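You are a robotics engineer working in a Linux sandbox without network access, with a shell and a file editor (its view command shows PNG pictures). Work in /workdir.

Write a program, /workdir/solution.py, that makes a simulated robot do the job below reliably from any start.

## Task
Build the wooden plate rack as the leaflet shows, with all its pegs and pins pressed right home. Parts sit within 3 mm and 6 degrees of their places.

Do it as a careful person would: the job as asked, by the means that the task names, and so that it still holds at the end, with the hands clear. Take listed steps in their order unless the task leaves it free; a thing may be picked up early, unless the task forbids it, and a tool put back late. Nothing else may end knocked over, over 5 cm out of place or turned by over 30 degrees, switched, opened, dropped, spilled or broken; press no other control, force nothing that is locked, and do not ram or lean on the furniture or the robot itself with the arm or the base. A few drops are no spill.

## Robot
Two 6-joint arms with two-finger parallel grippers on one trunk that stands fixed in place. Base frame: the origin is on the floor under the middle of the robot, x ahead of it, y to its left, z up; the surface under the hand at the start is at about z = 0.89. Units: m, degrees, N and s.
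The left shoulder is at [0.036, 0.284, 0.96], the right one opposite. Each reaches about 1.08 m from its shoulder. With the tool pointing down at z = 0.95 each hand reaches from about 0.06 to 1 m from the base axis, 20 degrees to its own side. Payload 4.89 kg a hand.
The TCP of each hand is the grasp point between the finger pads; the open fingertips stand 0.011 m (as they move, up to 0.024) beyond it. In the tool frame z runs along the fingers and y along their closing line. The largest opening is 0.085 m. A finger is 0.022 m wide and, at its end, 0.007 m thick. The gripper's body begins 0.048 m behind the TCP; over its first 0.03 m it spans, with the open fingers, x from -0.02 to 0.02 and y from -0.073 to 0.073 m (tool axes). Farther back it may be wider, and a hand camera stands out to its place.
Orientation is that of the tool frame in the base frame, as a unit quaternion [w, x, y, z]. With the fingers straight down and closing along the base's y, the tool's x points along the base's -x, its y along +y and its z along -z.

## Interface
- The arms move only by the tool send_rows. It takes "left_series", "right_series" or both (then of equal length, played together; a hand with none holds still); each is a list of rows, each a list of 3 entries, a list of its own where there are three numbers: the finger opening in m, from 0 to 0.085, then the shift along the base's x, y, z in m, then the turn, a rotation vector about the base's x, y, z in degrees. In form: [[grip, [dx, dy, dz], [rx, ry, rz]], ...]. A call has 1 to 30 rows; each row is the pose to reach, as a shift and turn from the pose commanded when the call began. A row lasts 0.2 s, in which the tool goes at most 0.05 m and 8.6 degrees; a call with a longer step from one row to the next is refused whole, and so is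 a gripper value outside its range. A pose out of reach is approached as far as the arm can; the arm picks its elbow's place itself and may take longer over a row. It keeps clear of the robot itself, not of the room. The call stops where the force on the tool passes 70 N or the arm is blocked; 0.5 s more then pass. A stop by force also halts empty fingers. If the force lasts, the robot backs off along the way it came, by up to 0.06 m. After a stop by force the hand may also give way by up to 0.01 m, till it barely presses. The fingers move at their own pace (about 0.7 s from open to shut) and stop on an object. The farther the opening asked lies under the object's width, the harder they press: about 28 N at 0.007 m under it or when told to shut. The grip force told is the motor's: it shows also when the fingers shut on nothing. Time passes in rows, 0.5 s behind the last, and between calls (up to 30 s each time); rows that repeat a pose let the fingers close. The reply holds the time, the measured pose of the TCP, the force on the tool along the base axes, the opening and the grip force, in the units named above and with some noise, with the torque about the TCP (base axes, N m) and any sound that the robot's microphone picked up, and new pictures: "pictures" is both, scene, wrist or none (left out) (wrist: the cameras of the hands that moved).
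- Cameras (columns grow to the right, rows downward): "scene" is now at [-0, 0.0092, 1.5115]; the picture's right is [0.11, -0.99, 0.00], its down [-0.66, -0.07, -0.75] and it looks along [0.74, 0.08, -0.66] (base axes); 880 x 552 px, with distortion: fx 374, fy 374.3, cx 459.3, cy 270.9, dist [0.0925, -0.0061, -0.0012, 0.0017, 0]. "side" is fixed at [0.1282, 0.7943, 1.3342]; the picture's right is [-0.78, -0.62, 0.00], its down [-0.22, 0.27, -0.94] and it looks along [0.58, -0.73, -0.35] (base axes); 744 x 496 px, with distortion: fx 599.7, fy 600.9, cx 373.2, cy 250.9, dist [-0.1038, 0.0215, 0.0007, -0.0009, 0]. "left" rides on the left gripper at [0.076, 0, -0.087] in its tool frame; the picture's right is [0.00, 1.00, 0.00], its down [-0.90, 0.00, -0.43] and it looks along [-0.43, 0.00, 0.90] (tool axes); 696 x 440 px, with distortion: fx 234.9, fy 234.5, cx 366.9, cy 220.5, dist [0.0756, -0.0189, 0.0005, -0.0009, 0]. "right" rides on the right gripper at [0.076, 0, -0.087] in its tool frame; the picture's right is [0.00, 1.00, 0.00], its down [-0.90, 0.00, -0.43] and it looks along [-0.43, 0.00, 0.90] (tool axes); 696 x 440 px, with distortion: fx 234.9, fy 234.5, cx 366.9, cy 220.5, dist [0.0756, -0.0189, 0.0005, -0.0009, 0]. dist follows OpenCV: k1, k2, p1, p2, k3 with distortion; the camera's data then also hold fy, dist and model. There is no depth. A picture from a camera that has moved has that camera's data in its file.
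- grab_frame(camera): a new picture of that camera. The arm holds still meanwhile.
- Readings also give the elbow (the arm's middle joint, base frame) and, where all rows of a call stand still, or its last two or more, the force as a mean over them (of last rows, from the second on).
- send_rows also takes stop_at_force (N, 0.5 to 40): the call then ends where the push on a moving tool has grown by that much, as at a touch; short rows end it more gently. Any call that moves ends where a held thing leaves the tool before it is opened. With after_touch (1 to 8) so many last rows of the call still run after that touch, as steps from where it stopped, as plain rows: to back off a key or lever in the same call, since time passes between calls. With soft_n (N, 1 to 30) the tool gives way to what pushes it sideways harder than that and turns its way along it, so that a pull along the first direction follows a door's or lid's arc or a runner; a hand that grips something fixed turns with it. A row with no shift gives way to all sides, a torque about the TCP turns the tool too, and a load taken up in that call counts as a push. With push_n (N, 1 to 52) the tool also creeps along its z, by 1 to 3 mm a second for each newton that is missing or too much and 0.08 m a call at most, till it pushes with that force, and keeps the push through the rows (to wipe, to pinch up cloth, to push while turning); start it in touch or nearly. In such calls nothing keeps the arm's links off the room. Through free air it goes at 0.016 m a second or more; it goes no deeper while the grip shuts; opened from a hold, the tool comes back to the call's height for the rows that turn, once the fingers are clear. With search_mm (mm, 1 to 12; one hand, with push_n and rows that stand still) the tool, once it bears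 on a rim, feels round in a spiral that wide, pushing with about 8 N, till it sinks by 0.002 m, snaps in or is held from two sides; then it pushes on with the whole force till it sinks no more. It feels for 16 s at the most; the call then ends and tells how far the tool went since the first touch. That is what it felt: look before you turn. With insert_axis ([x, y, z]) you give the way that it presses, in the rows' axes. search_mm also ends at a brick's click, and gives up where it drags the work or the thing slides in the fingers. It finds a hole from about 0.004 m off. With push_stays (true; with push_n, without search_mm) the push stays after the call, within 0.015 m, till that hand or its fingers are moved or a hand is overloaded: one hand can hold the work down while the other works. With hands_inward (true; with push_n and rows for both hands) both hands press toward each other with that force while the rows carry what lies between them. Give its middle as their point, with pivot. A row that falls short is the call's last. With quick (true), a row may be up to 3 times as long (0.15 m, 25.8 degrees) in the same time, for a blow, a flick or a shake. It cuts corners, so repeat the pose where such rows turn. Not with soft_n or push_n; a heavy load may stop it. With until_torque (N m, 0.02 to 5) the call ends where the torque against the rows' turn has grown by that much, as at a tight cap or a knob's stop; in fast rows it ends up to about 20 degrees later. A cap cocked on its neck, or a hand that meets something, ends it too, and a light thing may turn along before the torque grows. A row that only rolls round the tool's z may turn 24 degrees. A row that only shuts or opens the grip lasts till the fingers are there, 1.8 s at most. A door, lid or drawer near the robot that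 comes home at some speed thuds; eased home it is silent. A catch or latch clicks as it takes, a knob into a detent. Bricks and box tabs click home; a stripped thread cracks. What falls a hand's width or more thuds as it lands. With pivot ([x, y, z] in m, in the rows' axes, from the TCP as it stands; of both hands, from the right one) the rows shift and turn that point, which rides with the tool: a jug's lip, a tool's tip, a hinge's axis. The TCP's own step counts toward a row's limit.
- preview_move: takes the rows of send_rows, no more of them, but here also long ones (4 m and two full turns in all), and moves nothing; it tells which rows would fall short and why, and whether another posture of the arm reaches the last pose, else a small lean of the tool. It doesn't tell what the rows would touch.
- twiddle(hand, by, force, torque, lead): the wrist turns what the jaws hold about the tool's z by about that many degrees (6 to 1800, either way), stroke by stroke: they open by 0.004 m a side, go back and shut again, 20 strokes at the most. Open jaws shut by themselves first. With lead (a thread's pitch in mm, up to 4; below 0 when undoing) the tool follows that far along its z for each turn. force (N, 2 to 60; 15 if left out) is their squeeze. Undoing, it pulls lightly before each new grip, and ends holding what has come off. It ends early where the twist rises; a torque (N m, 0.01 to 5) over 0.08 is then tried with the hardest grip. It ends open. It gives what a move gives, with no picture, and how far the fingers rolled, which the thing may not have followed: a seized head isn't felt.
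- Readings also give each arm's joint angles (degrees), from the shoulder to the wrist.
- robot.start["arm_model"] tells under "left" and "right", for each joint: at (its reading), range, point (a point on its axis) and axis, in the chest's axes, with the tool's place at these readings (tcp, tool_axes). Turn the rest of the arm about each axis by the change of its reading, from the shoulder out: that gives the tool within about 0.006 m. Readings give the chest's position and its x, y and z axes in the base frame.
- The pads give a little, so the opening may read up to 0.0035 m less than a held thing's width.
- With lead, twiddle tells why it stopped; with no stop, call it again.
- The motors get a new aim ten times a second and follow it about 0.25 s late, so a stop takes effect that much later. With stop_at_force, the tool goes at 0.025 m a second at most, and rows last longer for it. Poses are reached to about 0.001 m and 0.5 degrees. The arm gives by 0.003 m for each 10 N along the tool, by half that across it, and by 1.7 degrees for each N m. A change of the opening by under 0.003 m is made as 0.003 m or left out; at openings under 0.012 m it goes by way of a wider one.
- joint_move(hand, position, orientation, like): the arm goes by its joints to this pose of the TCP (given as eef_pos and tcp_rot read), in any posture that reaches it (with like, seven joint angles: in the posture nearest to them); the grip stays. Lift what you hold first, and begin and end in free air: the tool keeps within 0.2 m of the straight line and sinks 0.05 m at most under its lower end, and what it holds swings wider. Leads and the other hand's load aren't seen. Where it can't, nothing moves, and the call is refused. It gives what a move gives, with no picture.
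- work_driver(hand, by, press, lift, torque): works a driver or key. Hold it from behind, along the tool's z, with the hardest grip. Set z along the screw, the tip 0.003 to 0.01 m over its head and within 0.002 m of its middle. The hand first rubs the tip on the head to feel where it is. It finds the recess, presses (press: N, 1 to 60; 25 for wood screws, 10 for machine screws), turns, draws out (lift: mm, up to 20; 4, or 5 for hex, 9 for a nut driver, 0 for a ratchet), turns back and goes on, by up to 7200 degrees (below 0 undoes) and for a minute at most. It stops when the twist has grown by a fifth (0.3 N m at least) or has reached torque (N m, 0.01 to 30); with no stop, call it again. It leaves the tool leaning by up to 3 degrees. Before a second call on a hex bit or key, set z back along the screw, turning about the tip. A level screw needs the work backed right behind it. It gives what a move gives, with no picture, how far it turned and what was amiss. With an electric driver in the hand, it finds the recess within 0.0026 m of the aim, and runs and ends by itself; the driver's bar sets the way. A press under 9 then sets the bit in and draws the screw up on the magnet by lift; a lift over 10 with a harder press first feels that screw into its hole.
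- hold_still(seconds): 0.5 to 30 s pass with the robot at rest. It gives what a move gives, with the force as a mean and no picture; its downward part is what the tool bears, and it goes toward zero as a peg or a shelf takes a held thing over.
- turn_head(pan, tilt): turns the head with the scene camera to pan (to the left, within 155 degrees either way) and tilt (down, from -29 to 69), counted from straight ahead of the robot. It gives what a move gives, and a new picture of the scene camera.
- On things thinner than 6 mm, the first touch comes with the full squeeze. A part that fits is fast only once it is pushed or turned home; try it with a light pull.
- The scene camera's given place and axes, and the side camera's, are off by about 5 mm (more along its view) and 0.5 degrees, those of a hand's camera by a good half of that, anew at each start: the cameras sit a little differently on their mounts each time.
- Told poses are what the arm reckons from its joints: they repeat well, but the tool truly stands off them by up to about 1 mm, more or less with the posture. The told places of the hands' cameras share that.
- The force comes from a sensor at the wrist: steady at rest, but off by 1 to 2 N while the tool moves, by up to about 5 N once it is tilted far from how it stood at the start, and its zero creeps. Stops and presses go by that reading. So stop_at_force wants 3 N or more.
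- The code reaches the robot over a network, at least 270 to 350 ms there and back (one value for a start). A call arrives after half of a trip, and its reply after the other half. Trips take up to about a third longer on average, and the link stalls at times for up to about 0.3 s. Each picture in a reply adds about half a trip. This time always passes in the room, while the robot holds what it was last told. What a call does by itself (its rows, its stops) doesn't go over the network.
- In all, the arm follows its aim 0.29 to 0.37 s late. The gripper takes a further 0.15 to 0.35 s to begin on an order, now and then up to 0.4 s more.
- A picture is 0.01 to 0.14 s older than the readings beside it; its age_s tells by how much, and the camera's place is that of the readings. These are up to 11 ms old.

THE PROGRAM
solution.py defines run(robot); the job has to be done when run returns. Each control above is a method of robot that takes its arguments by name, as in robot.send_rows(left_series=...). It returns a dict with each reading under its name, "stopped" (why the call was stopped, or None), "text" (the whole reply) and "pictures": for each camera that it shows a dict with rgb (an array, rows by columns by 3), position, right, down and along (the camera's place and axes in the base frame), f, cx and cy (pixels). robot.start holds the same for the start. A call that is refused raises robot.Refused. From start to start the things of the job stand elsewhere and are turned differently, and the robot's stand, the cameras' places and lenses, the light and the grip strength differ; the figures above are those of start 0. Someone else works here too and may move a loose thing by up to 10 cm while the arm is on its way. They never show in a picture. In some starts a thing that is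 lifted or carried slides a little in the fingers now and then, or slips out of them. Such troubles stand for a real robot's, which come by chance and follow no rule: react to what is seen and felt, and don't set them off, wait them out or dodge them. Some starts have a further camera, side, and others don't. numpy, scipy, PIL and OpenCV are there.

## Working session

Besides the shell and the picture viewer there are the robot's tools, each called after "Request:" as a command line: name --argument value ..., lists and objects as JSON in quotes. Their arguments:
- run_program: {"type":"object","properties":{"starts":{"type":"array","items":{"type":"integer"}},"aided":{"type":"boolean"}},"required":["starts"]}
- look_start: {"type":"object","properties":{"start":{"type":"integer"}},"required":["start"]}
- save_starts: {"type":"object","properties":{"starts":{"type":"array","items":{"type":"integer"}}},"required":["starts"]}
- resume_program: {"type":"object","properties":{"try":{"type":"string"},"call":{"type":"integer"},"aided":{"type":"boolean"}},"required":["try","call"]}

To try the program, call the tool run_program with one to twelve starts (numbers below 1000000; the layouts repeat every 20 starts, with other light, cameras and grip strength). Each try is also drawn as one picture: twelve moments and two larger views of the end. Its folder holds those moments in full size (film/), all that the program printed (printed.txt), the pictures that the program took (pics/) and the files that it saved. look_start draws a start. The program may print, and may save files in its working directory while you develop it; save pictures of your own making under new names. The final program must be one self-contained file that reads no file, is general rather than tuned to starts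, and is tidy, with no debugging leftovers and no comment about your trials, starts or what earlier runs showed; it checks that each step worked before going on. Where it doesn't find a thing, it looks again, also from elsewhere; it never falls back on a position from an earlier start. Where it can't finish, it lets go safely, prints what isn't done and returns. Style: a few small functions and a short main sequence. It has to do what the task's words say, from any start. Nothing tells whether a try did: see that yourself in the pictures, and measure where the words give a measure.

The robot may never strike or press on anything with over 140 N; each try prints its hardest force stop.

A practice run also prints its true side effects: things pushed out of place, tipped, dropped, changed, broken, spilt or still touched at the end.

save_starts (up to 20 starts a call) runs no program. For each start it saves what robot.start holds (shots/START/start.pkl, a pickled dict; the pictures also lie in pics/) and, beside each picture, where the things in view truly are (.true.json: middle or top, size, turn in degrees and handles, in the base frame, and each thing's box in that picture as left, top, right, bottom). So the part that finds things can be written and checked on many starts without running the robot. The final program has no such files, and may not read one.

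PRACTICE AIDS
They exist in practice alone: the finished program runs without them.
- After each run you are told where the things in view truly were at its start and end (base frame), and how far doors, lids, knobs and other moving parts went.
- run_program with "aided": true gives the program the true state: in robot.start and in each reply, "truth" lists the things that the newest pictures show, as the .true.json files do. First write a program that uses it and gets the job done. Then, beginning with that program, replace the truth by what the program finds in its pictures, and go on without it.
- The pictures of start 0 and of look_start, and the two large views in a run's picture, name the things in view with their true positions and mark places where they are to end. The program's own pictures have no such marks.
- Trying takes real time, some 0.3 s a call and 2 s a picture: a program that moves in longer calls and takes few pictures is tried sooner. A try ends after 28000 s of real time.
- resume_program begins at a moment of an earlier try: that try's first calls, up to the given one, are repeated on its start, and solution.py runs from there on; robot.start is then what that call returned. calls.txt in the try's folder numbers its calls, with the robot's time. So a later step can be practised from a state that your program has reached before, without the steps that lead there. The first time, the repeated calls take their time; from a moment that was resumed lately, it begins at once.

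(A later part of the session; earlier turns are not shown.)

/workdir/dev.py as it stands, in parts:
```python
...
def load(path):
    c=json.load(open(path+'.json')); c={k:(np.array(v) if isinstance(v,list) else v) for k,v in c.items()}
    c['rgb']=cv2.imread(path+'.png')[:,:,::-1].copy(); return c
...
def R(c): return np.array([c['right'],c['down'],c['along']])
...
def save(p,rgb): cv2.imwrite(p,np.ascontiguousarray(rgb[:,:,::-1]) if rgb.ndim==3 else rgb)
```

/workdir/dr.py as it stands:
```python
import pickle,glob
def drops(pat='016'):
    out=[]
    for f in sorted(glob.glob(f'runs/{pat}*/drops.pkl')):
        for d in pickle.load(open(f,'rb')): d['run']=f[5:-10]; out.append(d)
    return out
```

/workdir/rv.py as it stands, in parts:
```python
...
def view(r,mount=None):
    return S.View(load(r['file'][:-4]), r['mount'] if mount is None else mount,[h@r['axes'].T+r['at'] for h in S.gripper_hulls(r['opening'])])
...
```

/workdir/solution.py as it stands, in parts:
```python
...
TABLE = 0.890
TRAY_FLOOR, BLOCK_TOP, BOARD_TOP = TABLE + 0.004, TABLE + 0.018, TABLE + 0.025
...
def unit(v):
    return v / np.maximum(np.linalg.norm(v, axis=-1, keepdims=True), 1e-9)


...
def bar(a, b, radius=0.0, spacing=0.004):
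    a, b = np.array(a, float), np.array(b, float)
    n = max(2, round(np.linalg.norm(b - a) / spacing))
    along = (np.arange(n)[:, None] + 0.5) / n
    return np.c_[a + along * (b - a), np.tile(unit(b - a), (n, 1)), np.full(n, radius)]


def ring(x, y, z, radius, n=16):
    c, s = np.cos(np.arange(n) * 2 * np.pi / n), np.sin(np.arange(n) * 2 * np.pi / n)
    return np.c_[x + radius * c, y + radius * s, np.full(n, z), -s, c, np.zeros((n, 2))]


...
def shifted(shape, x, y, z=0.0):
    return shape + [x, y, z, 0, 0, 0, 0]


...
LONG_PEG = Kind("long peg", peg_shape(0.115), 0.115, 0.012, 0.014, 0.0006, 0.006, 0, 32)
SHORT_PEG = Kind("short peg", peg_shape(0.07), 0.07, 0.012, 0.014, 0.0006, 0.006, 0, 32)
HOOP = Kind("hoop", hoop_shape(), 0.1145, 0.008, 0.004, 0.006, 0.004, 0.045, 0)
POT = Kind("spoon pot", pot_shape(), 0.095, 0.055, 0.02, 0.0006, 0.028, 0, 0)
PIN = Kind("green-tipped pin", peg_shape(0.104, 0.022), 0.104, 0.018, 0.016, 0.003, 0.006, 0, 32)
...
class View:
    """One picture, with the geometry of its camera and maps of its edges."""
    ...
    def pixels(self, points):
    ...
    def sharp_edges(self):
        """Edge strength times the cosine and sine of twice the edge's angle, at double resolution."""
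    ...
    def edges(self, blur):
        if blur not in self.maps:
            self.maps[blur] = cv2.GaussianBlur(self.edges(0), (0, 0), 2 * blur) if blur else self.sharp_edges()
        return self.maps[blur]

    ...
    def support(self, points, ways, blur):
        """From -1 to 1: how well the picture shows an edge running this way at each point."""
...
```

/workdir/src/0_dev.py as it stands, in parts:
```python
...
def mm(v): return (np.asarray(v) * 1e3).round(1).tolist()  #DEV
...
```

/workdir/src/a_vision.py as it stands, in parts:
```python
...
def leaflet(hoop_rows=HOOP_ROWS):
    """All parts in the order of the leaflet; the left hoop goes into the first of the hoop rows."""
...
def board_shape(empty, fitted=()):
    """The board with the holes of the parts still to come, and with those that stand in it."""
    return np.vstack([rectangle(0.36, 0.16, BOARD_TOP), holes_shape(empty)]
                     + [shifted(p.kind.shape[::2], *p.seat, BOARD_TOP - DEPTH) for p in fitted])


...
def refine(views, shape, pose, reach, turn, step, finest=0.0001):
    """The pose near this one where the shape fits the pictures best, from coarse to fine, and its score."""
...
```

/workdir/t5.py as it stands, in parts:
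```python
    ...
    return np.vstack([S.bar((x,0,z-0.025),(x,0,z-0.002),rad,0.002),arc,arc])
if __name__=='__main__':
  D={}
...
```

View /workdir/v/a.png

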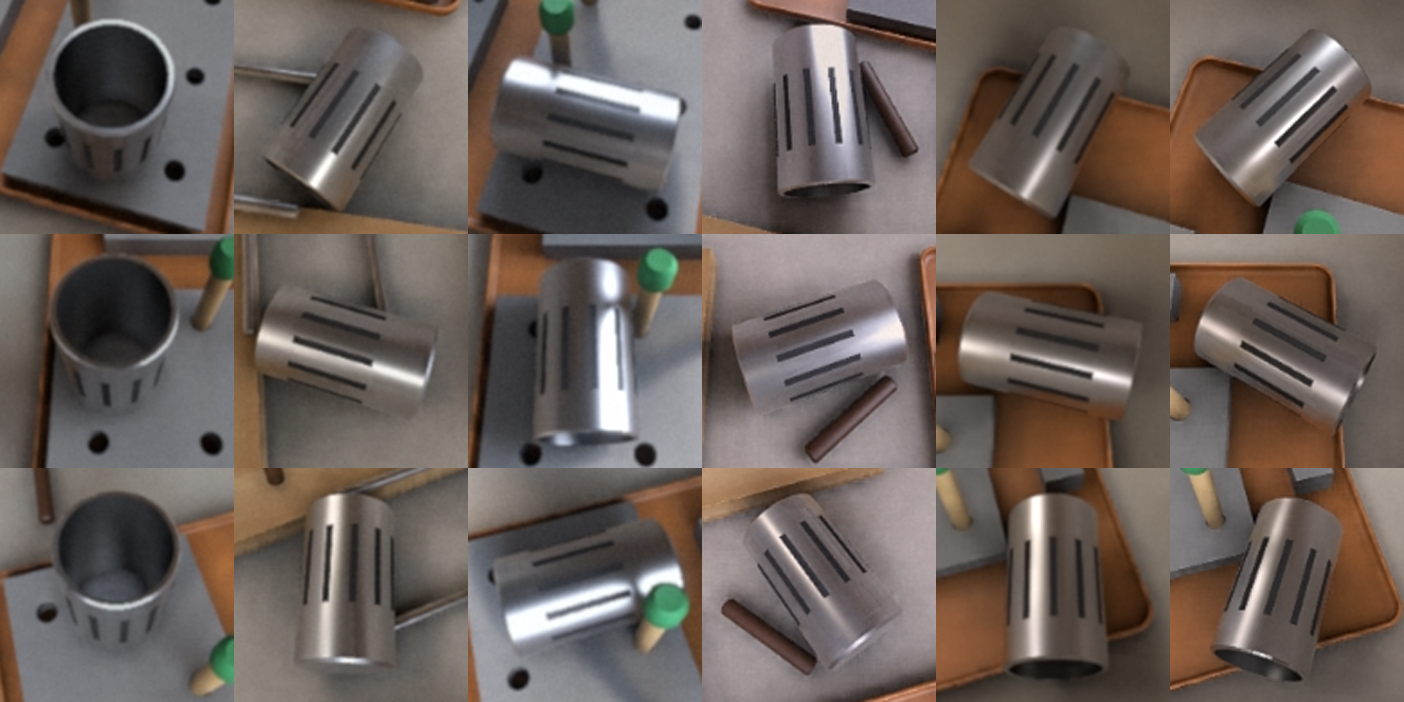

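```bash
cd /workdir && nproc && cat > tum.py <<'E'
import numpy as np,cv2,sys,time
from scipy.spatial.transform import Rotation
import solution as S
from solution import *
from dr import drops
def peg(length, cap=0.0):
    parts = [bar((0, 0, 0.002), (0, 0, length - cap - 0.002), 0.006), ring(0, 0, 0, 0.0055, 8), ring(0, 0, length, 0.0055, 8)]
    if cap: parts.append(bar((0, 0, length - cap + 0.004), (0, 0, length - 0.005), 0.009, 0.003))
    return np.vstack(parts)
def hoop():
    legs = [bar((0, y, 0.001), (0, y, 0.092), 0.004) for y in (-0.045, 0.045)]
    return np.vstack(legs + [bar((0, -0.026, 0.111), (0, 0.026, 0.111), 0.004)])
def pot(): return np.vstack([bar((0, 0, 0.002), (0, 0, 0.093), 0.028), ring(0, 0, 0, 0.0275, 40), ring(0, 0, 0.095, 0.0265, 40)])
K={k.name:k._replace(shape=s) for k,s in ((LONG_PEG,peg(.115)),(SHORT_PEG,peg(.07)),(HOOP,hoop()),(POT,pot()),(PIN,peg(.104,.022)))}
def outline(view,points,ways,radii):
    side, rods = unit(np.cross(ways, points - view.eye)) * radii[:,None], radii > 0
    return np.concatenate([points + side, (points - side)[..., rods,:]],-2), np.concatenate([ways, ways[...,rods,:]],-2)
def changed(now,before,thr=10):
    d=cv2.GaussianBlur(now['rgb'].astype(np.float32)-before['rgb'],(0,0),1.0)
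    return abs(d).max(2)
def masked(now,before,thr=8):
    v=View(now); d=changed(now,before)
    m=cv2.dilate(np.clip(d/thr-0.7,0,1),np.ones((3,3)))
    v.maps[0]=v.sharp_edges()*cv2.resize(m,None,fx=2,fy=2)[...,None]
    return v
def seeds(view,box=((0.2,0.95),(-0.7,0.7))):
    g=np.stack(np.meshgrid(np.arange(*box[0],0.004),np.arange(*box[1],0.004),[TABLE+0.01,TABLE+0.035,TABLE+0.06],indexing='ij'),-1).reshape(-1,3)
    u,v=view.pixels(g)
    e=cv2.blur(np.linalg.norm(view.edges(0),axis=2),(31,31))
    ok=(u>0)&(v>0)&(2*u<e.shape[1]-1)&(2*v<e.shape[0]-1)
    w=np.where(ok,e[np.clip(2*v,0,e.shape[0]-1).astype(int),np.clip(2*u,0,e.shape[1]-1).astype(int)],0).clip(0)
    return g[np.random.default_rng(0).choice(len(g),20000,p=w.astype(float)/w.astype(float).sum())]
def tumble(views,kind,middles,turns,sizes,lines=200,budget=2400,seed=0):
    rng=np.random.default_rng(seed)
    shape=shifted(kind.shape,0,0,-kind.height/2)
    def rate(middles,turns,size):
        T=turns.as_matrix().transpose(0,2,1).astype(np.float32)
        pts,ways=shape[:,:3].astype(np.float32)@T,shape[:,3:6].astype(np.float32)@T
        low=(pts[...,2]-shape[:,6]*np.sqrt(np.maximum(0,1-ways[...,2]**2))).min(1)
        middles[:,2]=np.clip(middles[:,2],TABLE-0.002-low,BOARD_TOP+0.01-low)
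        pts=pts+middles[:,None].astype(np.float32)
        tot=0
        for v in views:
            blur=round(size*v.picture['f']/np.linalg.norm(v.eye-middles[0]))/2
            tot=tot+v.support(*outline(v,pts,ways,shape[:,6]),blur).mean(1)
        return tot/len(views)
    score=rate(middles,turns,sizes[0])
    for size,n in zip(sizes,np.geomspace(lines,3,len(sizes)).astype(int)):
        best=np.argsort(-score)[:n]; k=budget//n
        par=np.repeat(best,k)
        amount=size*rng.uniform(0,1.5,(n*k,1))*(np.arange(n*k)%k>0)[:,None]
        middles=middles[par]+rng.normal(size=(n*k,3))*amount
        flip=Rotation.from_rotvec(np.pi*((np.arange(n*k)%k%8==7)[:,None])*np.array([1,0,0]))
        turns=Rotation.from_rotvec(rng.normal(size=(n*k,3))*amount/0.04)*turns[par]*flip
        s=rate(middles,turns,size).reshape(n,k)
        keep=s.argmax(1)+k*np.arange(n)
        middles,turns,score=middles[keep],turns[keep],s.max(1)
    i=score.argmax()
    return middles[i],turns[i].as_matrix(),score[i]
def hv(d): return [View(p,m,h) for p,m,h in d['views']]
def one(d):
    cv2.setNumThreads(1)
    t=time.time(); kind=K[d['name']]
    sc=masked(d['scene'],d['before']); m=seeds(sc)
    m1,R1,s1=tumble([sc],kind,m,Rotation.random(len(m),random_state=0),np.geomspace(0.007,0.002,14))
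    t1=time.time()-t
    if not d['views']: return (m1,R1,s1,m1,R1,0,t1,0)
    V=hv(d)
    m=m1+np.random.default_rng(0).normal(size=(10000,3))*0.012
    tr=Rotation.random(len(m),random_state=0)
    tr=Rotation.concatenate([tr[:5000],Rotation.from_rotvec(np.random.default_rng(0).normal(size=(5000,3))*0.3)*Rotation.from_matrix(R1)])
    m2,R2,s2=tumble(V+[sc],kind,m,tr,np.geomspace(0.006,0.0012,16))
    m2,R2,s2=tumble(V,kind,m2[None].repeat(10,0),Rotation.from_matrix(R2[None].repeat(10,0)),np.geomspace(0.002,0.0003,8),lines=6,budget=1200)
    return (m1,R1,s1,m2,R2,s2,t1,time.time()-t-t1)
if __name__=='__main__':
    from multiprocessing import Pool
    import pickle
    D=drops()
    with Pool() as p: O=p.map(one,D,1)
    pickle.dump(O,open('tum.pkl','wb'))
    for i,(d,(m1,R1,s1,m2,R2,s2,t1,t2)) in enumerate(zip(D,O)):
        c=np.array(d['truth']['centre']) if d['truth'] else np.zeros(3)
        tilt=np.degrees(np.arccos(R2[2,2]))
        print(i,d['run'][9:],d['name'][:6],'e1 %.0f s1 %.2f | e2 %.1f s2 %.2f tilt %.0f/%s'%(np.linalg.norm(m1-c)*1e3,s1,np.linalg.norm(m2-c)*1e3,s2,tilt,d['truth'] and d['truth']['tilt']),'%.0f %.0f'%(t1,t2), '<<<'*(np.linalg.norm(m2-c)>0.003))
E
OMP_NUM_THREADS=1 OPENBLAS_NUM_THREADS=1 timeout 570 python3 tum.py
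```

```text
2Traceback (most recent call last):
  File "/workdir/tum.py", line 84, in <module>
    print(i,d['run'][9:],d['name'][:6],'e1 %.0f s1 %.2f | e2 %.1f s2 %.2f tilt %.0f/%s'%(np.linalg.norm(m1-c)*1e3,s1,np.linalg.norm(m2-c)*1e3,s2,tilt,d['truth'] and d['truth']['tilt']),'%.0f %.0f'%(t1,t2), '<<<'*(np.linalg.norm(m2-c)>0.003))
                                                                                                                                                                                                              ~~~~~^^~~~~~~~~~~~~~~~~~~~~~~~~~~~
TypeError: can't multiply sequence by non-int of type 'numpy.bool'
```

```bash
cd /workdir && sed -i "s/'<<<'\*(np.linalg.norm(m2-c)>0.003)/'<<<'*bool(np.linalg.norm(m2-c)>0.003)/" tum.py && time OMP_NUM_THREADS=1 OPENBLAS_NUM_THREADS=1 timeout 570 python3 tum.py
```

```text
0 10 long p e1 50 s1 0.46 | e2 1.3 s2 0.41 tilt 102/101 1 2 
1 10 long p e1 211 s1 0.48 | e2 237.6 s2 0.19 tilt 102/68 1 2 <<<
2 10 short  e1 1456 s1 0.28 | e2 1456.2 s2 0.00 tilt 119/90 1 0 <<<
3 10 short  e1 8 s1 0.50 | e2 2.2 s2 0.44 tilt 90/90 1 1 
4 10 hoop e1 66 s1 0.52 | e2 65.3 s2 0.30 tilt 160/90 1 3 <<<
5 10 hoop e1 15 s1 0.32 | e2 5.0 s2 0.39 tilt 98/90 1 3 <<<
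6 10 spoon  e1 68 s1 0.36 | e2 20.6 s2 0.28 tilt 24/0 1 3 <<<
7 10 green- e1 65 s1 0.47 | e2 55.6 s2 0.31 tilt 89/88 1 2 <<<
8 10 green- e1 85 s1 0.51 | e2 96.4 s2 0.42 tilt 87/88 1 1 <<<
9 2 long p e1 48 s1 0.53 | e2 56.3 s2 0.19 tilt 135/106 1 2 <<<
10 2 long p e1 56 s1 0.38 | e2 1.0 s2 0.44 tilt 90/90 1 2 
11 2 short  e1 44 s1 0.50 | e2 1.5 s2 0.38 tilt 92/90 1 1 
12 2 short  e1 199 s1 0.45 | e2 248.3 s2 0.31 tilt 125/90 1 1 <<<
13 2 hoop e1 90 s1 0.42 | e2 111.9 s2 0.23 tilt 120/106 1 3 <<<
14 2 hoop e1 626 s1 0.41 | e2 633.3 s2 0.00 tilt 129/90 1 3 <<<
15 2 spoon  e1 76 s1 0.36 | e2 78.2 s2 0.06 tilt 47/90 1 3 <<<
16 2 green- e1 277 s1 0.41 | e2 273.9 s2 0.16 tilt 52/71 1 1 <<<
17 2 green- e1 12 s1 0.43 | e2 0.8 s2 0.46 tilt 87/88 1 1 
18 4 long p e1 55 s1 0.48 | e2 1.1 s2 0.42 tilt 90/90 1 2 
19 4 long p e1 253 s1 0.52 | e2 193.9 s2 0.20 tilt 106/72 1 2 <<<
20 4 short  e1 21 s1 0.51 | e2 0.7 s2 0.42 tilt 87/90 1 1 
21 4 short  e1 32 s1 0.43 | e2 1.2 s2 0.46 tilt 96/90 1 1 
22 4 hoop e1 65 s1 0.39 | e2 1.9 s2 0.51 tilt 90/90 1 3 
23 4 hoop e1 26 s1 0.39 | e2 5.0 s2 0.38 tilt 90/90 1 2 <<<
24 4 spoon  e1 125 s1 0.35 | e2 139.6 s2 0.10 tilt 125/90 1 3 <<<
25 4 green- e1 55 s1 0.45 | e2 2.0 s2 0.40 tilt 70/71 1 1 
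26 4 green- e1 61 s1 0.44 | e2 1.8 s2 0.45 tilt 88/88 1 1 
27 5 long p e1 11 s1 0.38 | e2 1.4 s2 0.43 tilt 90/90 1 2 
28 5 long p e1 139 s1 0.46 | e2 71.8 s2 0.33 tilt 83/90 1 2 <<<
29 5 short  e1 24 s1 0.44 | e2 0.7 s2 0.33 tilt 94/90 1 1 
30 5 short  e1 78 s1 0.46 | e2 0.3 s2 0.47 tilt 87/90 1 1 
31 5 hoop e1 29 s1 0.40 | e2 3.3 s2 0.34 tilt 79/77 1 3 <<<
32 5 hoop e1 46 s1 0.35 | e2 1.2 s2 0.34 tilt 82/83 1 3 
33 5 spoon  e1 40 s1 0.34 | e2 57.5 s2 0.18 tilt 106/90 1 3 <<<
34 5 green- e1 335 s1 0.47 | e2 342.2 s2 0.07 tilt 128/90 1 1 <<<
35 5 green- e1 50 s1 0.45 | e2 0.8 s2 0.47 tilt 93/94 1 2 
36 6 long p e1 293 s1 0.37 | e2 304.7 s2 0.22 tilt 114/90 1 2 <<<
37 6 long p e1 334 s1 0.48 | e2 309.4 s2 0.24 tilt 62/90 1 2 <<<
38 6 short  e1 11 s1 0.47 | e2 0.5 s2 0.43 tilt 86/90 1 1 
39 6 short  e1 51 s1 0.46 | e2 1.1 s2 0.38 tilt 179/0 1 1 
40 6 hoop e1 8 s1 0.34 | e2 5.2 s2 0.40 tilt 77/78 1 2 <<<
41 6 hoop e1 155 s1 0.36 | e2 160.6 s2 0.14 tilt 92/90 1 2 <<<
42 6 spoon  e1 64 s1 0.33 | e2 83.3 s2 0.19 tilt 62/85 1 3 <<<
43 6 green- e1 197 s1 0.44 | e2 230.5 s2 0.17 tilt 86/93 1 1 <<<
44 6 green- e1 91 s1 0.32 | e2 19.4 s2 0.37 tilt 90/88 1 1 <<<
45 7 long p e1 11 s1 0.34 | e2 1.5 s2 0.34 tilt 91/90 1 2 
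46 7 long p e1 38 s1 0.46 | e2 1.6 s2 0.44 tilt 108/106 1 2 
47 7 short  e1 4 s1 0.50 | e2 1.7 s2 0.51 tilt 95/90 1 1 
48 7 short  e1 71 s1 0.43 | e2 57.8 s2 0.48 tilt 86/90 1 1 <<<
49 7 hoop e1 66 s1 0.43 | e2 2.1 s2 0.35 tilt 89/90 1 2 
50 7 hoop e1 10 s1 0.48 | e2 3.7 s2 0.46 tilt 90/90 1 2 <<<
51 7 spoon  e1 52 s1 0.37 | e2 75.3 s2 0.21 tilt 65/85 1 3 <<<
52 7 green- e1 112 s1 0.45 | e2 117.7 s2 0.21 tilt 89/106 1 2 <<<
53 7 green- e1 365 s1 0.41 | e2 355.4 s2 0.05 tilt 130/87 1 1 <<<
real	1m10.449s
user	2m12.622s
sys	0m4.370s
```

```bash
cd /workdir && cat > tv.py <<'E'
import sys,pickle
from tum import *
from dev import save
D=drops(); O=pickle.load(open('tum.pkl','rb'))
def dots(im,v,kind,m,R,col,sc=2):
    sh=shifted(kind.shape,0,0,-kind.height/2)
    p,w=outline(v,sh[:,:3]@R.T+m,sh[:,3:6]@R.T,sh[:,6]); u,vv=v.pixels(p)
    for a,b in zip(u,vv): cv2.circle(im,(int((a+.5)*sc),int((b+.5)*sc)),0,col,-1)
if __name__=='__main__':
  ims=[]
  for i in map(int,sys.argv[1:]):
    d=D[i]; sc=masked(d['scene'],d['before'])
    e=np.linalg.norm(sc.edges(0),axis=2)
    im=(cv2.resize(d['scene']['rgb'],None,fx=2,fy=2)*0.6).astype(np.uint8); im[...,1]=np.clip(im[...,1]+e*400,0,255)
    dots(im,sc,K[d['name']],*O[i][:2],(255,0,0))
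    u,v=sc.pixels(np.array(d['truth']['centre'])); cv2.circle(im,(int(2*u),int(2*v)),40,(0,100,255),1)
    im=im[250:750,400:1400].copy(); cv2.putText(im,str(i),(5,25),0,1,(255,255,255),2); ims.append(cv2.resize(im,None,fx=.8,fy=.8,interpolation=cv2.INTER_AREA))
  save('v/a.png',np.vstack([np.hstack(ims[i:i+2]) for i in range(0,len(ims),2)]))
E
python3 tv.py 1 8 13 24 36 53
```

```text
(no output)
```

View /workdir/v/a.png

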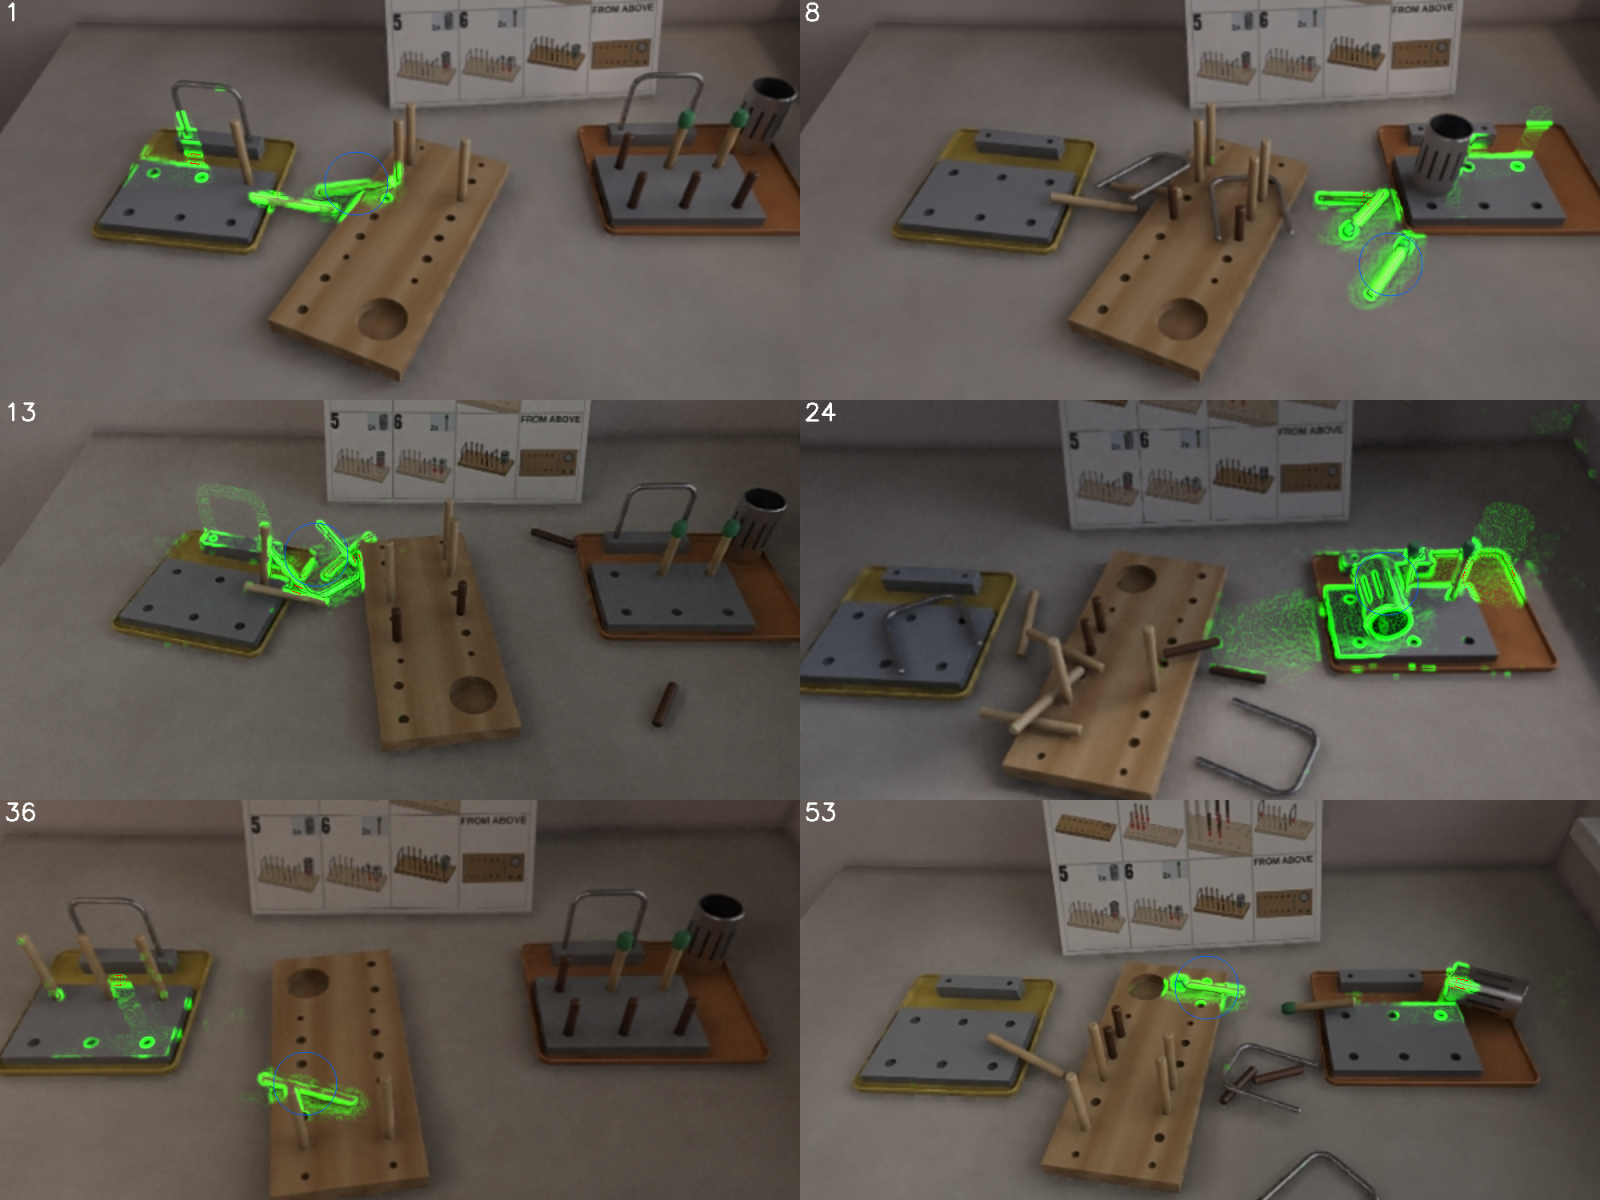

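```bash
cd /workdir && python3 - <<'E'
s=open('tum.py').read()
s=s.replace("""            tot=tot+v.support(*outline(v,pts,ways,shape[:,6]),blur).mean(1)""","""            p,w=outline(v,pts,ways,shape[:,6])
            fore=np.sqrt(np.maximum(0,1-(w*unit(p-v.eye.astype(np.float32))).sum(-1)**2))
            tot=tot+(v.support(p,w,blur)*fore).mean(1)""")
s=s.replace("""    v.maps[0]=v.sharp_edges()*cv2.resize(m,None,fx=2,fy=2)[...,None]""","""    a,b=v.sharp_edges(),View(before).sharp_edges()
    same=np.clip((a*b).sum(2)/((a*a).sum(2)+1e-6),0,1)
    v.maps[0]=a*(1-same)[...,None]
    if MASK: v.maps[0]*=cv2.resize(m,None,fx=2,fy=2)[...,None]""")
s=s.replace("def changed(","import os\nMASK=int(os.environ.get('MASK',1))\ndef likely(n,seed=0):\n    rng=np.random.default_rng(seed)\n    return Rotation.from_euler('ZYZ',np.c_[rng.uniform(-np.pi,np.pi,n),rng.normal(np.pi/2*(np.arange(n)%6>0),0.2),rng.normal(0,0.2,n)])\ndef changed(")
a=s.index("def one(d):"); b=s.index("if __name__")
s=s[:a]+'''def one(d):
    cv2.setNumThreads(1)
    t=time.time(); kind=K[d['name']]
    sc=masked(d['scene'],d['before']); m=seeds(sc)
    m1,R1,s1=tumble([sc],kind,m.copy(),likely(len(m)),np.geomspace(0.007,0.002,14))
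    t1=time.time()-t
    if not d['views']: return (m1,R1,s1,m1,R1,0,t1,0)
    V=hv(d)
    m2,R2,s2=tumble(V+[sc],kind,m,likely(len(m)),np.geomspace(0.008,0.0012,20))
    m2,R2,s2=tumble(V,kind,m2[None].repeat(10,0),Rotation.from_matrix(R2[None].repeat(10,0)),np.geomspace(0.002,0.0003,8),lines=6,budget=1200)
    return (m1,R1,s1,m2,R2,s2,t1,time.time()-t-t1)
'''+s[b:]
s=s.replace("        print(i,d['run']","        if np.linalg.norm(m2-c)>0.003 or np.linalg.norm(m1-c)>0.07 or len(sys.argv)>1: print(i,d['run']")
open('tum.py','w').write(s)
E
export OMP_NUM_THREADS=1 OPENBLAS_NUM_THREADS=1; python3 tum.py
```

```text
2 10 short  e1 946 s1 0.08 | e2 946.3 s2 0.00 tilt 63/90 1 0 <<<
5 10 hoop e1 689 s1 0.28 | e2 4.2 s2 0.38 tilt 91/90 1 6 <<<
11 2 short  e1 45 s1 0.43 | e2 112.8 s2 0.27 tilt 90/90 1 2 <<<
14 2 hoop e1 609 s1 0.28 | e2 7.9 s2 0.40 tilt 90/90 1 5 <<<
15 2 spoon  e1 45 s1 0.16 | e2 24.1 s2 0.12 tilt 88/90 1 6 <<<
18 4 long p e1 21 s1 0.29 | e2 10.9 s2 0.30 tilt 76/90 1 3 <<<
19 4 long p e1 22 s1 0.25 | e2 123.7 s2 0.33 tilt 90/72 1 3 <<<
22 4 hoop e1 148 s1 0.27 | e2 2.0 s2 0.50 tilt 90/90 2 6 
23 4 hoop e1 22 s1 0.36 | e2 7.4 s2 0.38 tilt 91/90 1 5 <<<
24 4 spoon  e1 20 s1 0.25 | e2 35.3 s2 0.15 tilt 90/90 2 6 <<<
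31 5 hoop e1 13 s1 0.27 | e2 180.8 s2 0.23 tilt 115/77 1 5 <<<
32 5 hoop e1 12 s1 0.33 | e2 78.2 s2 0.22 tilt 89/83 1 5 <<<
35 5 green- e1 106 s1 0.21 | e2 0.8 s2 0.44 tilt 92/94 1 3 
39 6 short  e1 41 s1 0.33 | e2 48.6 s2 0.33 tilt 83/0 1 2 <<<
40 6 hoop e1 7 s1 0.28 | e2 7.7 s2 0.37 tilt 85/78 1 5 <<<
41 6 hoop e1 10 s1 0.32 | e2 5.0 s2 0.39 tilt 90/90 1 5 <<<
44 6 green- e1 31 s1 0.27 | e2 130.7 s2 0.37 tilt 91/88 1 3 <<<
48 7 short  e1 5 s1 0.32 | e2 57.5 s2 0.45 tilt 94/90 1 2 <<<
50 7 hoop e1 3 s1 0.44 | e2 3.5 s2 0.45 tilt 90/90 2 6 <<<
```

```bash
cd /workdir && cat > tw.py <<'E'
from tv import *
ims=[]
for i in map(int,sys.argv[1:]):
    d=D[i]; V=hv(d); col=[]
    for v in (V[1],masked(d['scene'],d['before'])):
        im=cv2.resize(v.picture['rgb'],None,fx=2,fy=2,interpolation=cv2.INTER_CUBIC)
        if v is not V[1]:
            e=np.linalg.norm(v.edges(0),axis=2); im=(im*0.7).astype(np.uint8); im[...,1]=np.clip(im[...,1]+e*300,0,255)
        dots(im,v,K[d['name']],*O[i][3:5],(255,0,0))
        u,w=(2*np.array(v.pixels(np.array(d['truth']['centre'])))).astype(int)
        h=150 if v is V[1] else 100
        im=cv2.resize(np.pad(im,((h,h),(h,h),(0,0)))[w:w+2*h,u:u+2*h],(300,300))
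        if v is V[1]: im=im[::-1,::-1].copy()
        cv2.putText(im,str(i),(5,25),0,1,(255,255,255),2); col.append(im)
    ims.append(np.vstack(col))
while len(ims)%5: ims.append(ims[-1]*0)
save('v/a.png',np.vstack([np.hstack(ims[i:i+5]) for i in range(0,len(ims),5)]))
E
python3 tw.py 14 23 40 15 24 31 32 11 39 18
```

```text
(no output)
```

View /workdir/v/a.png

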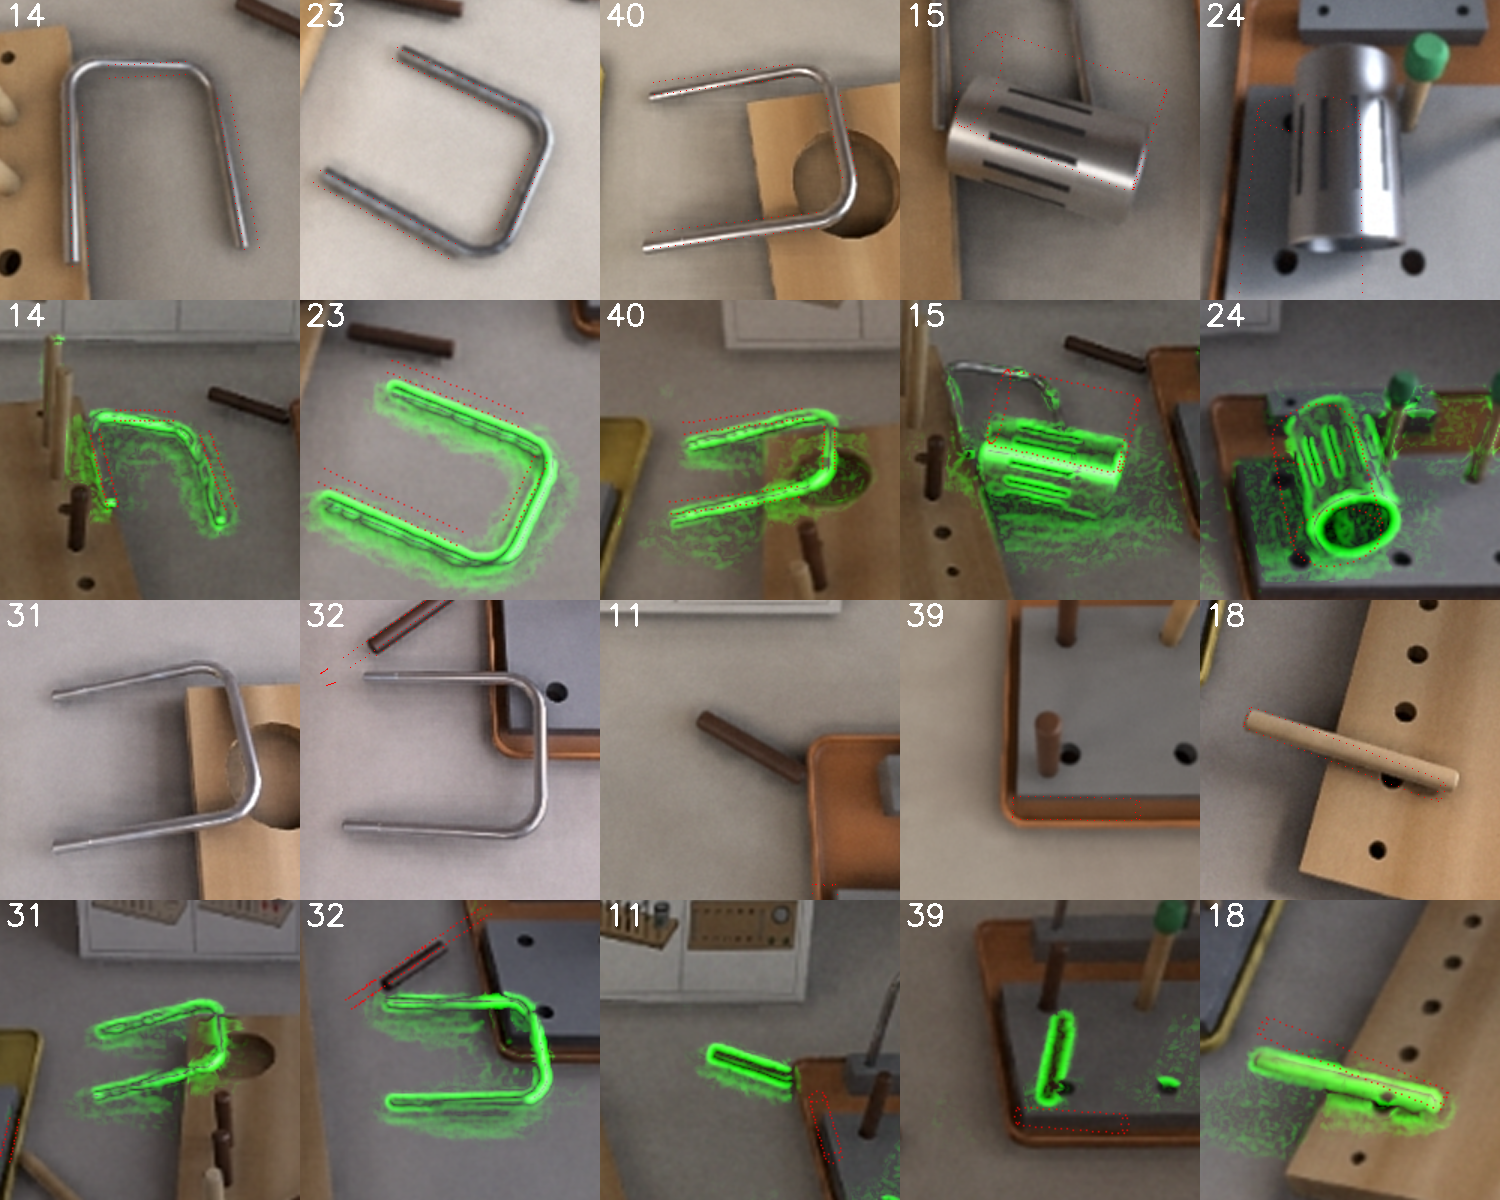

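```bash
cd /workdir && python3 - <<'E'
s=open('tum.py').read()
a=s.index("def pot()"); b=s.index("K={")
s=s[:a]+'''def pot():
    slots=[bar((x,y,0.0285),(x,y,0.074),0.002,0.007) for x,y in ring(0,0,0,0.028,12)[:,:2]]
    return np.vstack([bar((0, 0, 0.002), (0, 0, 0.093), 0.028), ring(0, 0, 0, 0.0275, 40), ring(0, 0, 0.095, 0.0265, 40),ring(0,0,0.0285,0.028,12),ring(0,0,0.074,0.028,12)]+slots)
'''+s[b:]
a=s.index("def tumble("); b=s.index("if __name__")
s=s[:a]+'''def rate(views,scene,kind,middles,turns,size):
    shape=shifted(kind.shape,0,0,-kind.height/2).astype(np.float32)
    T=turns.as_matrix().transpose(0,2,1).astype(np.float32)
    pts,ways=shape[:,:3]@T,shape[:,3:6]@T
    low=(pts[...,2]-shape[:,6]*np.sqrt(np.maximum(0,1-ways[...,2]**2))).min(1)
    middles[:,2]=np.clip(middles[:,2],TABLE-0.002-low,BOARD_TOP+0.01-low)
    pts=pts+middles[:,None].astype(np.float32)
    rods=shape[:,6]>0
    out=np.vstack([shape,shape[rods]])[:,:3]*np.float32([1,1,0])@T
    def fit(v,size):
        blur=round(size*v.picture['f']/np.linalg.norm(v.eye-middles[0]))/2
        p,w=outline(v,pts,ways,shape[:,6])
        ray=unit(middles-v.eye).astype(np.float32)[:,:,None]
        fore=np.sqrt(np.maximum(0,1-(w@ray)[...,0]**2))
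        if kind.name==POT.name: fore*=(out@ray)[...,0]<0.001
        return (v.support(p,w,blur)*fore).mean(1)
    a=np.mean([fit(v,size) for v in views],0) if views else 1
    return a*np.sqrt(np.clip(fit(scene,max(size,0.004)),0.01,1)) if scene else a
def tumble(views,scene,kind,middles,turns,sizes,lines=200,budget=2400,seed=0):
    rng=np.random.default_rng(seed)
    score=rate(views,scene,kind,middles,turns,sizes[0])
    for size,n in zip(sizes,np.geomspace(lines,3,len(sizes)).astype(int)):
        best=np.argsort(-score)[:n]; k=budget//n
        par=np.repeat(best,k)
        amount=size*rng.lognormal(-0.3,0.8,(n*k,1))*(np.arange(n*k)%k>0)[:,None]
        middles=middles[par]+rng.normal(size=(n*k,3))*amount*(rng.random((n*k,1))<0.7)
        flip=Rotation.from_rotvec(np.pi*((np.arange(n*k)%k%8==7)[:,None])*np.array([1,0,0]))
        turns=Rotation.from_rotvec(rng.normal(size=(n*k,3))*amount/0.05*(rng.random((n*k,1))<0.7))*turns[par]*flip
        s=rate(views,scene,kind,middles,turns,size).reshape(n,k)
        keep=s.argmax(1)+k*np.arange(n)
        middles,turns,score=middles[keep],turns[keep],s.max(1)
    i=score.argmax()
    return middles[i],turns[i].as_matrix(),score[i]
def hv(d): return [View(p,m,h) for p,m,h in d['views']]
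def scene(d):
    sc=masked(d['scene'],d['before'])
    seen,_=refine([View(d['scene'])],board_shape(leaflet()),d['board'],0.02,0.03,0.004)
    sc.eye[:2]+=(d['board']-seen)[:2]
    return sc
def one(d):
    cv2.setNumThreads(1)
    t=time.time(); kind=K[d['name']]
    sc=scene(d); m=seeds(sc,((0.25,0.9),(-0.58,0.58)))
    m1,R1,s1=tumble([],sc,kind,m.copy(),likely(len(m)),np.geomspace(0.007,0.003,14))
    t1=time.time()-t
    if not d['views']: return (m1,R1,s1,m1,R1,0,t1,0)
    V=hv(d)
    m2,R2,s2=tumble(V,sc,kind,m,likely(len(m)),np.geomspace(0.008,0.0006,30))
    return (m1,R1,s1,m2,R2,s2,t1,time.time()-t-t1)
'''+s[b:]
open('tum.py','w').write(s)
E
sed -i "s/masked(d\['scene'\],d\['before'\])/scene(d)/" tv.py tw.py
export OMP_NUM_THREADS=1 OPENBLAS_NUM_THREADS=1; time python3 tum.py
```

```text
2 10 short  e1 941 s1 0.26 | e2 941.2 s2 0.00 tilt 102/90 1 0 <<<
12 2 short  e1 4 s1 0.47 | e2 5.0 s2 0.11 tilt 96/90 1 3 <<<
14 2 hoop e1 31 s1 0.39 | e2 7.3 s2 0.13 tilt 89/90 2 6 <<<
20 4 short  e1 6 s1 0.61 | e2 4.8 s2 0.21 tilt 90/90 1 2 <<<
21 4 short  e1 27 s1 0.56 | e2 4.8 s2 0.19 tilt 88/90 1 3 <<<
22 4 hoop e1 141 s1 0.48 | e2 6.3 s2 0.13 tilt 93/90 2 5 <<<
23 4 hoop e1 6 s1 0.57 | e2 6.6 s2 0.19 tilt 92/90 2 5 <<<
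26 4 green- e1 13 s1 0.53 | e2 3.4 s2 0.18 tilt 87/88 1 3 <<<
31 5 hoop e1 11 s1 0.52 | e2 3.1 s2 0.14 tilt 78/77 2 5 <<<
32 5 hoop e1 5 s1 0.52 | e2 17.3 s2 0.10 tilt 96/83 2 5 <<<
35 5 green- e1 116 s1 0.42 | e2 1.8 s2 0.17 tilt 93/94 1 3 
39 6 short  e1 46 s1 0.51 | e2 16.7 s2 0.04 tilt 63/0 1 2 <<<
40 6 hoop e1 6 s1 0.48 | e2 5.5 s2 0.15 tilt 78/78 1 5 <<<
41 6 hoop e1 2 s1 0.51 | e2 5.3 s2 0.18 tilt 90/90 2 5 <<<
51 7 spoon  e1 15 s1 0.37 | e2 3.3 s2 0.07 tilt 85/85 3 13 <<<
real	2m46.897s
user	5m6.643s
sys	0m12.115s
```

```bash
cd /workdir && python3 - <<'E'
from tv import *
for i in (12,14,20,21,22,23,26,32,39,40,41):
    m,R=O[i][3:5]; e=m-D[i]['truth']['centre']; print(i,D[i]['name'],mm(e),'in part',mm(e@R))
for i,d in enumerate(D):
    if 'pot' in d['name'] or 'pin' in d['name']: print(i,d['name'][:5],round(np.degrees(np.arccos(O[i][4][2,2]))),d['truth']['tilt'],'%.3f'%O[i][5],end=' | ')
E
python3 tw.py 12 20 22 23 32 15 24 33 42 51
```

```text
12 short peg [2.9, 3.3, 2.4] in part [-2.8, -4.0, -1.0]
14 hoop [2.8, 3.9, -5.5] in part [6.0, 2.7, 3.1]
20 short peg [-0.4, 1.9, 4.4] in part [-4.0, -2.1, -1.7]
21 short peg [-2.0, 1.3, 4.2] in part [-4.4, -1.2, -1.7]
22 hoop [-0.0, -0.7, -6.3] in part [6.3, 0.2, -0.0]
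23 hoop [2.5, 5.4, 2.8] in part [-2.6, -0.4, -6.1]
26 green-tipped pin [0.8, 1.6, -2.9] in part [3.0, 0.3, 1.6]
32 hoop [0.7, 17.1, -2.2] in part [0.4, 0.5, 17.3]
39 short peg [12.2, 11.4, 0.7] in part [9.1, 10.6, 9.2]
40 hoop [3.1, 1.9, -4.1] in part [3.3, 3.7, -2.3]
41 hoop [-4.6, -0.7, 2.5] in part [-2.4, -4.0, 2.5]
6 spoon 1 0 0.029 | 7 green 88 88 0.186 | 8 green 86 88 0.162 | 15 spoon 90 90 0.055 | 16 green 71 71 0.152 | 17 green 89 88 0.211 | 24 spoon 90 90 0.042 | 25 green 72 71 0.177 | 26 green 87 88 0.180 | 33 spoon 89 90 0.078 | 34 green 89 90 0.136 | 35 green 93 94 0.170 | 42 spoon 86 85 0.067 | 43 green 94 93 0.189 | 44 green 87 88 0.196 | 51 spoon 85 85 0.068 | 52 green 105 106 0.212 | 53 green 87 87 0.171 | 
```

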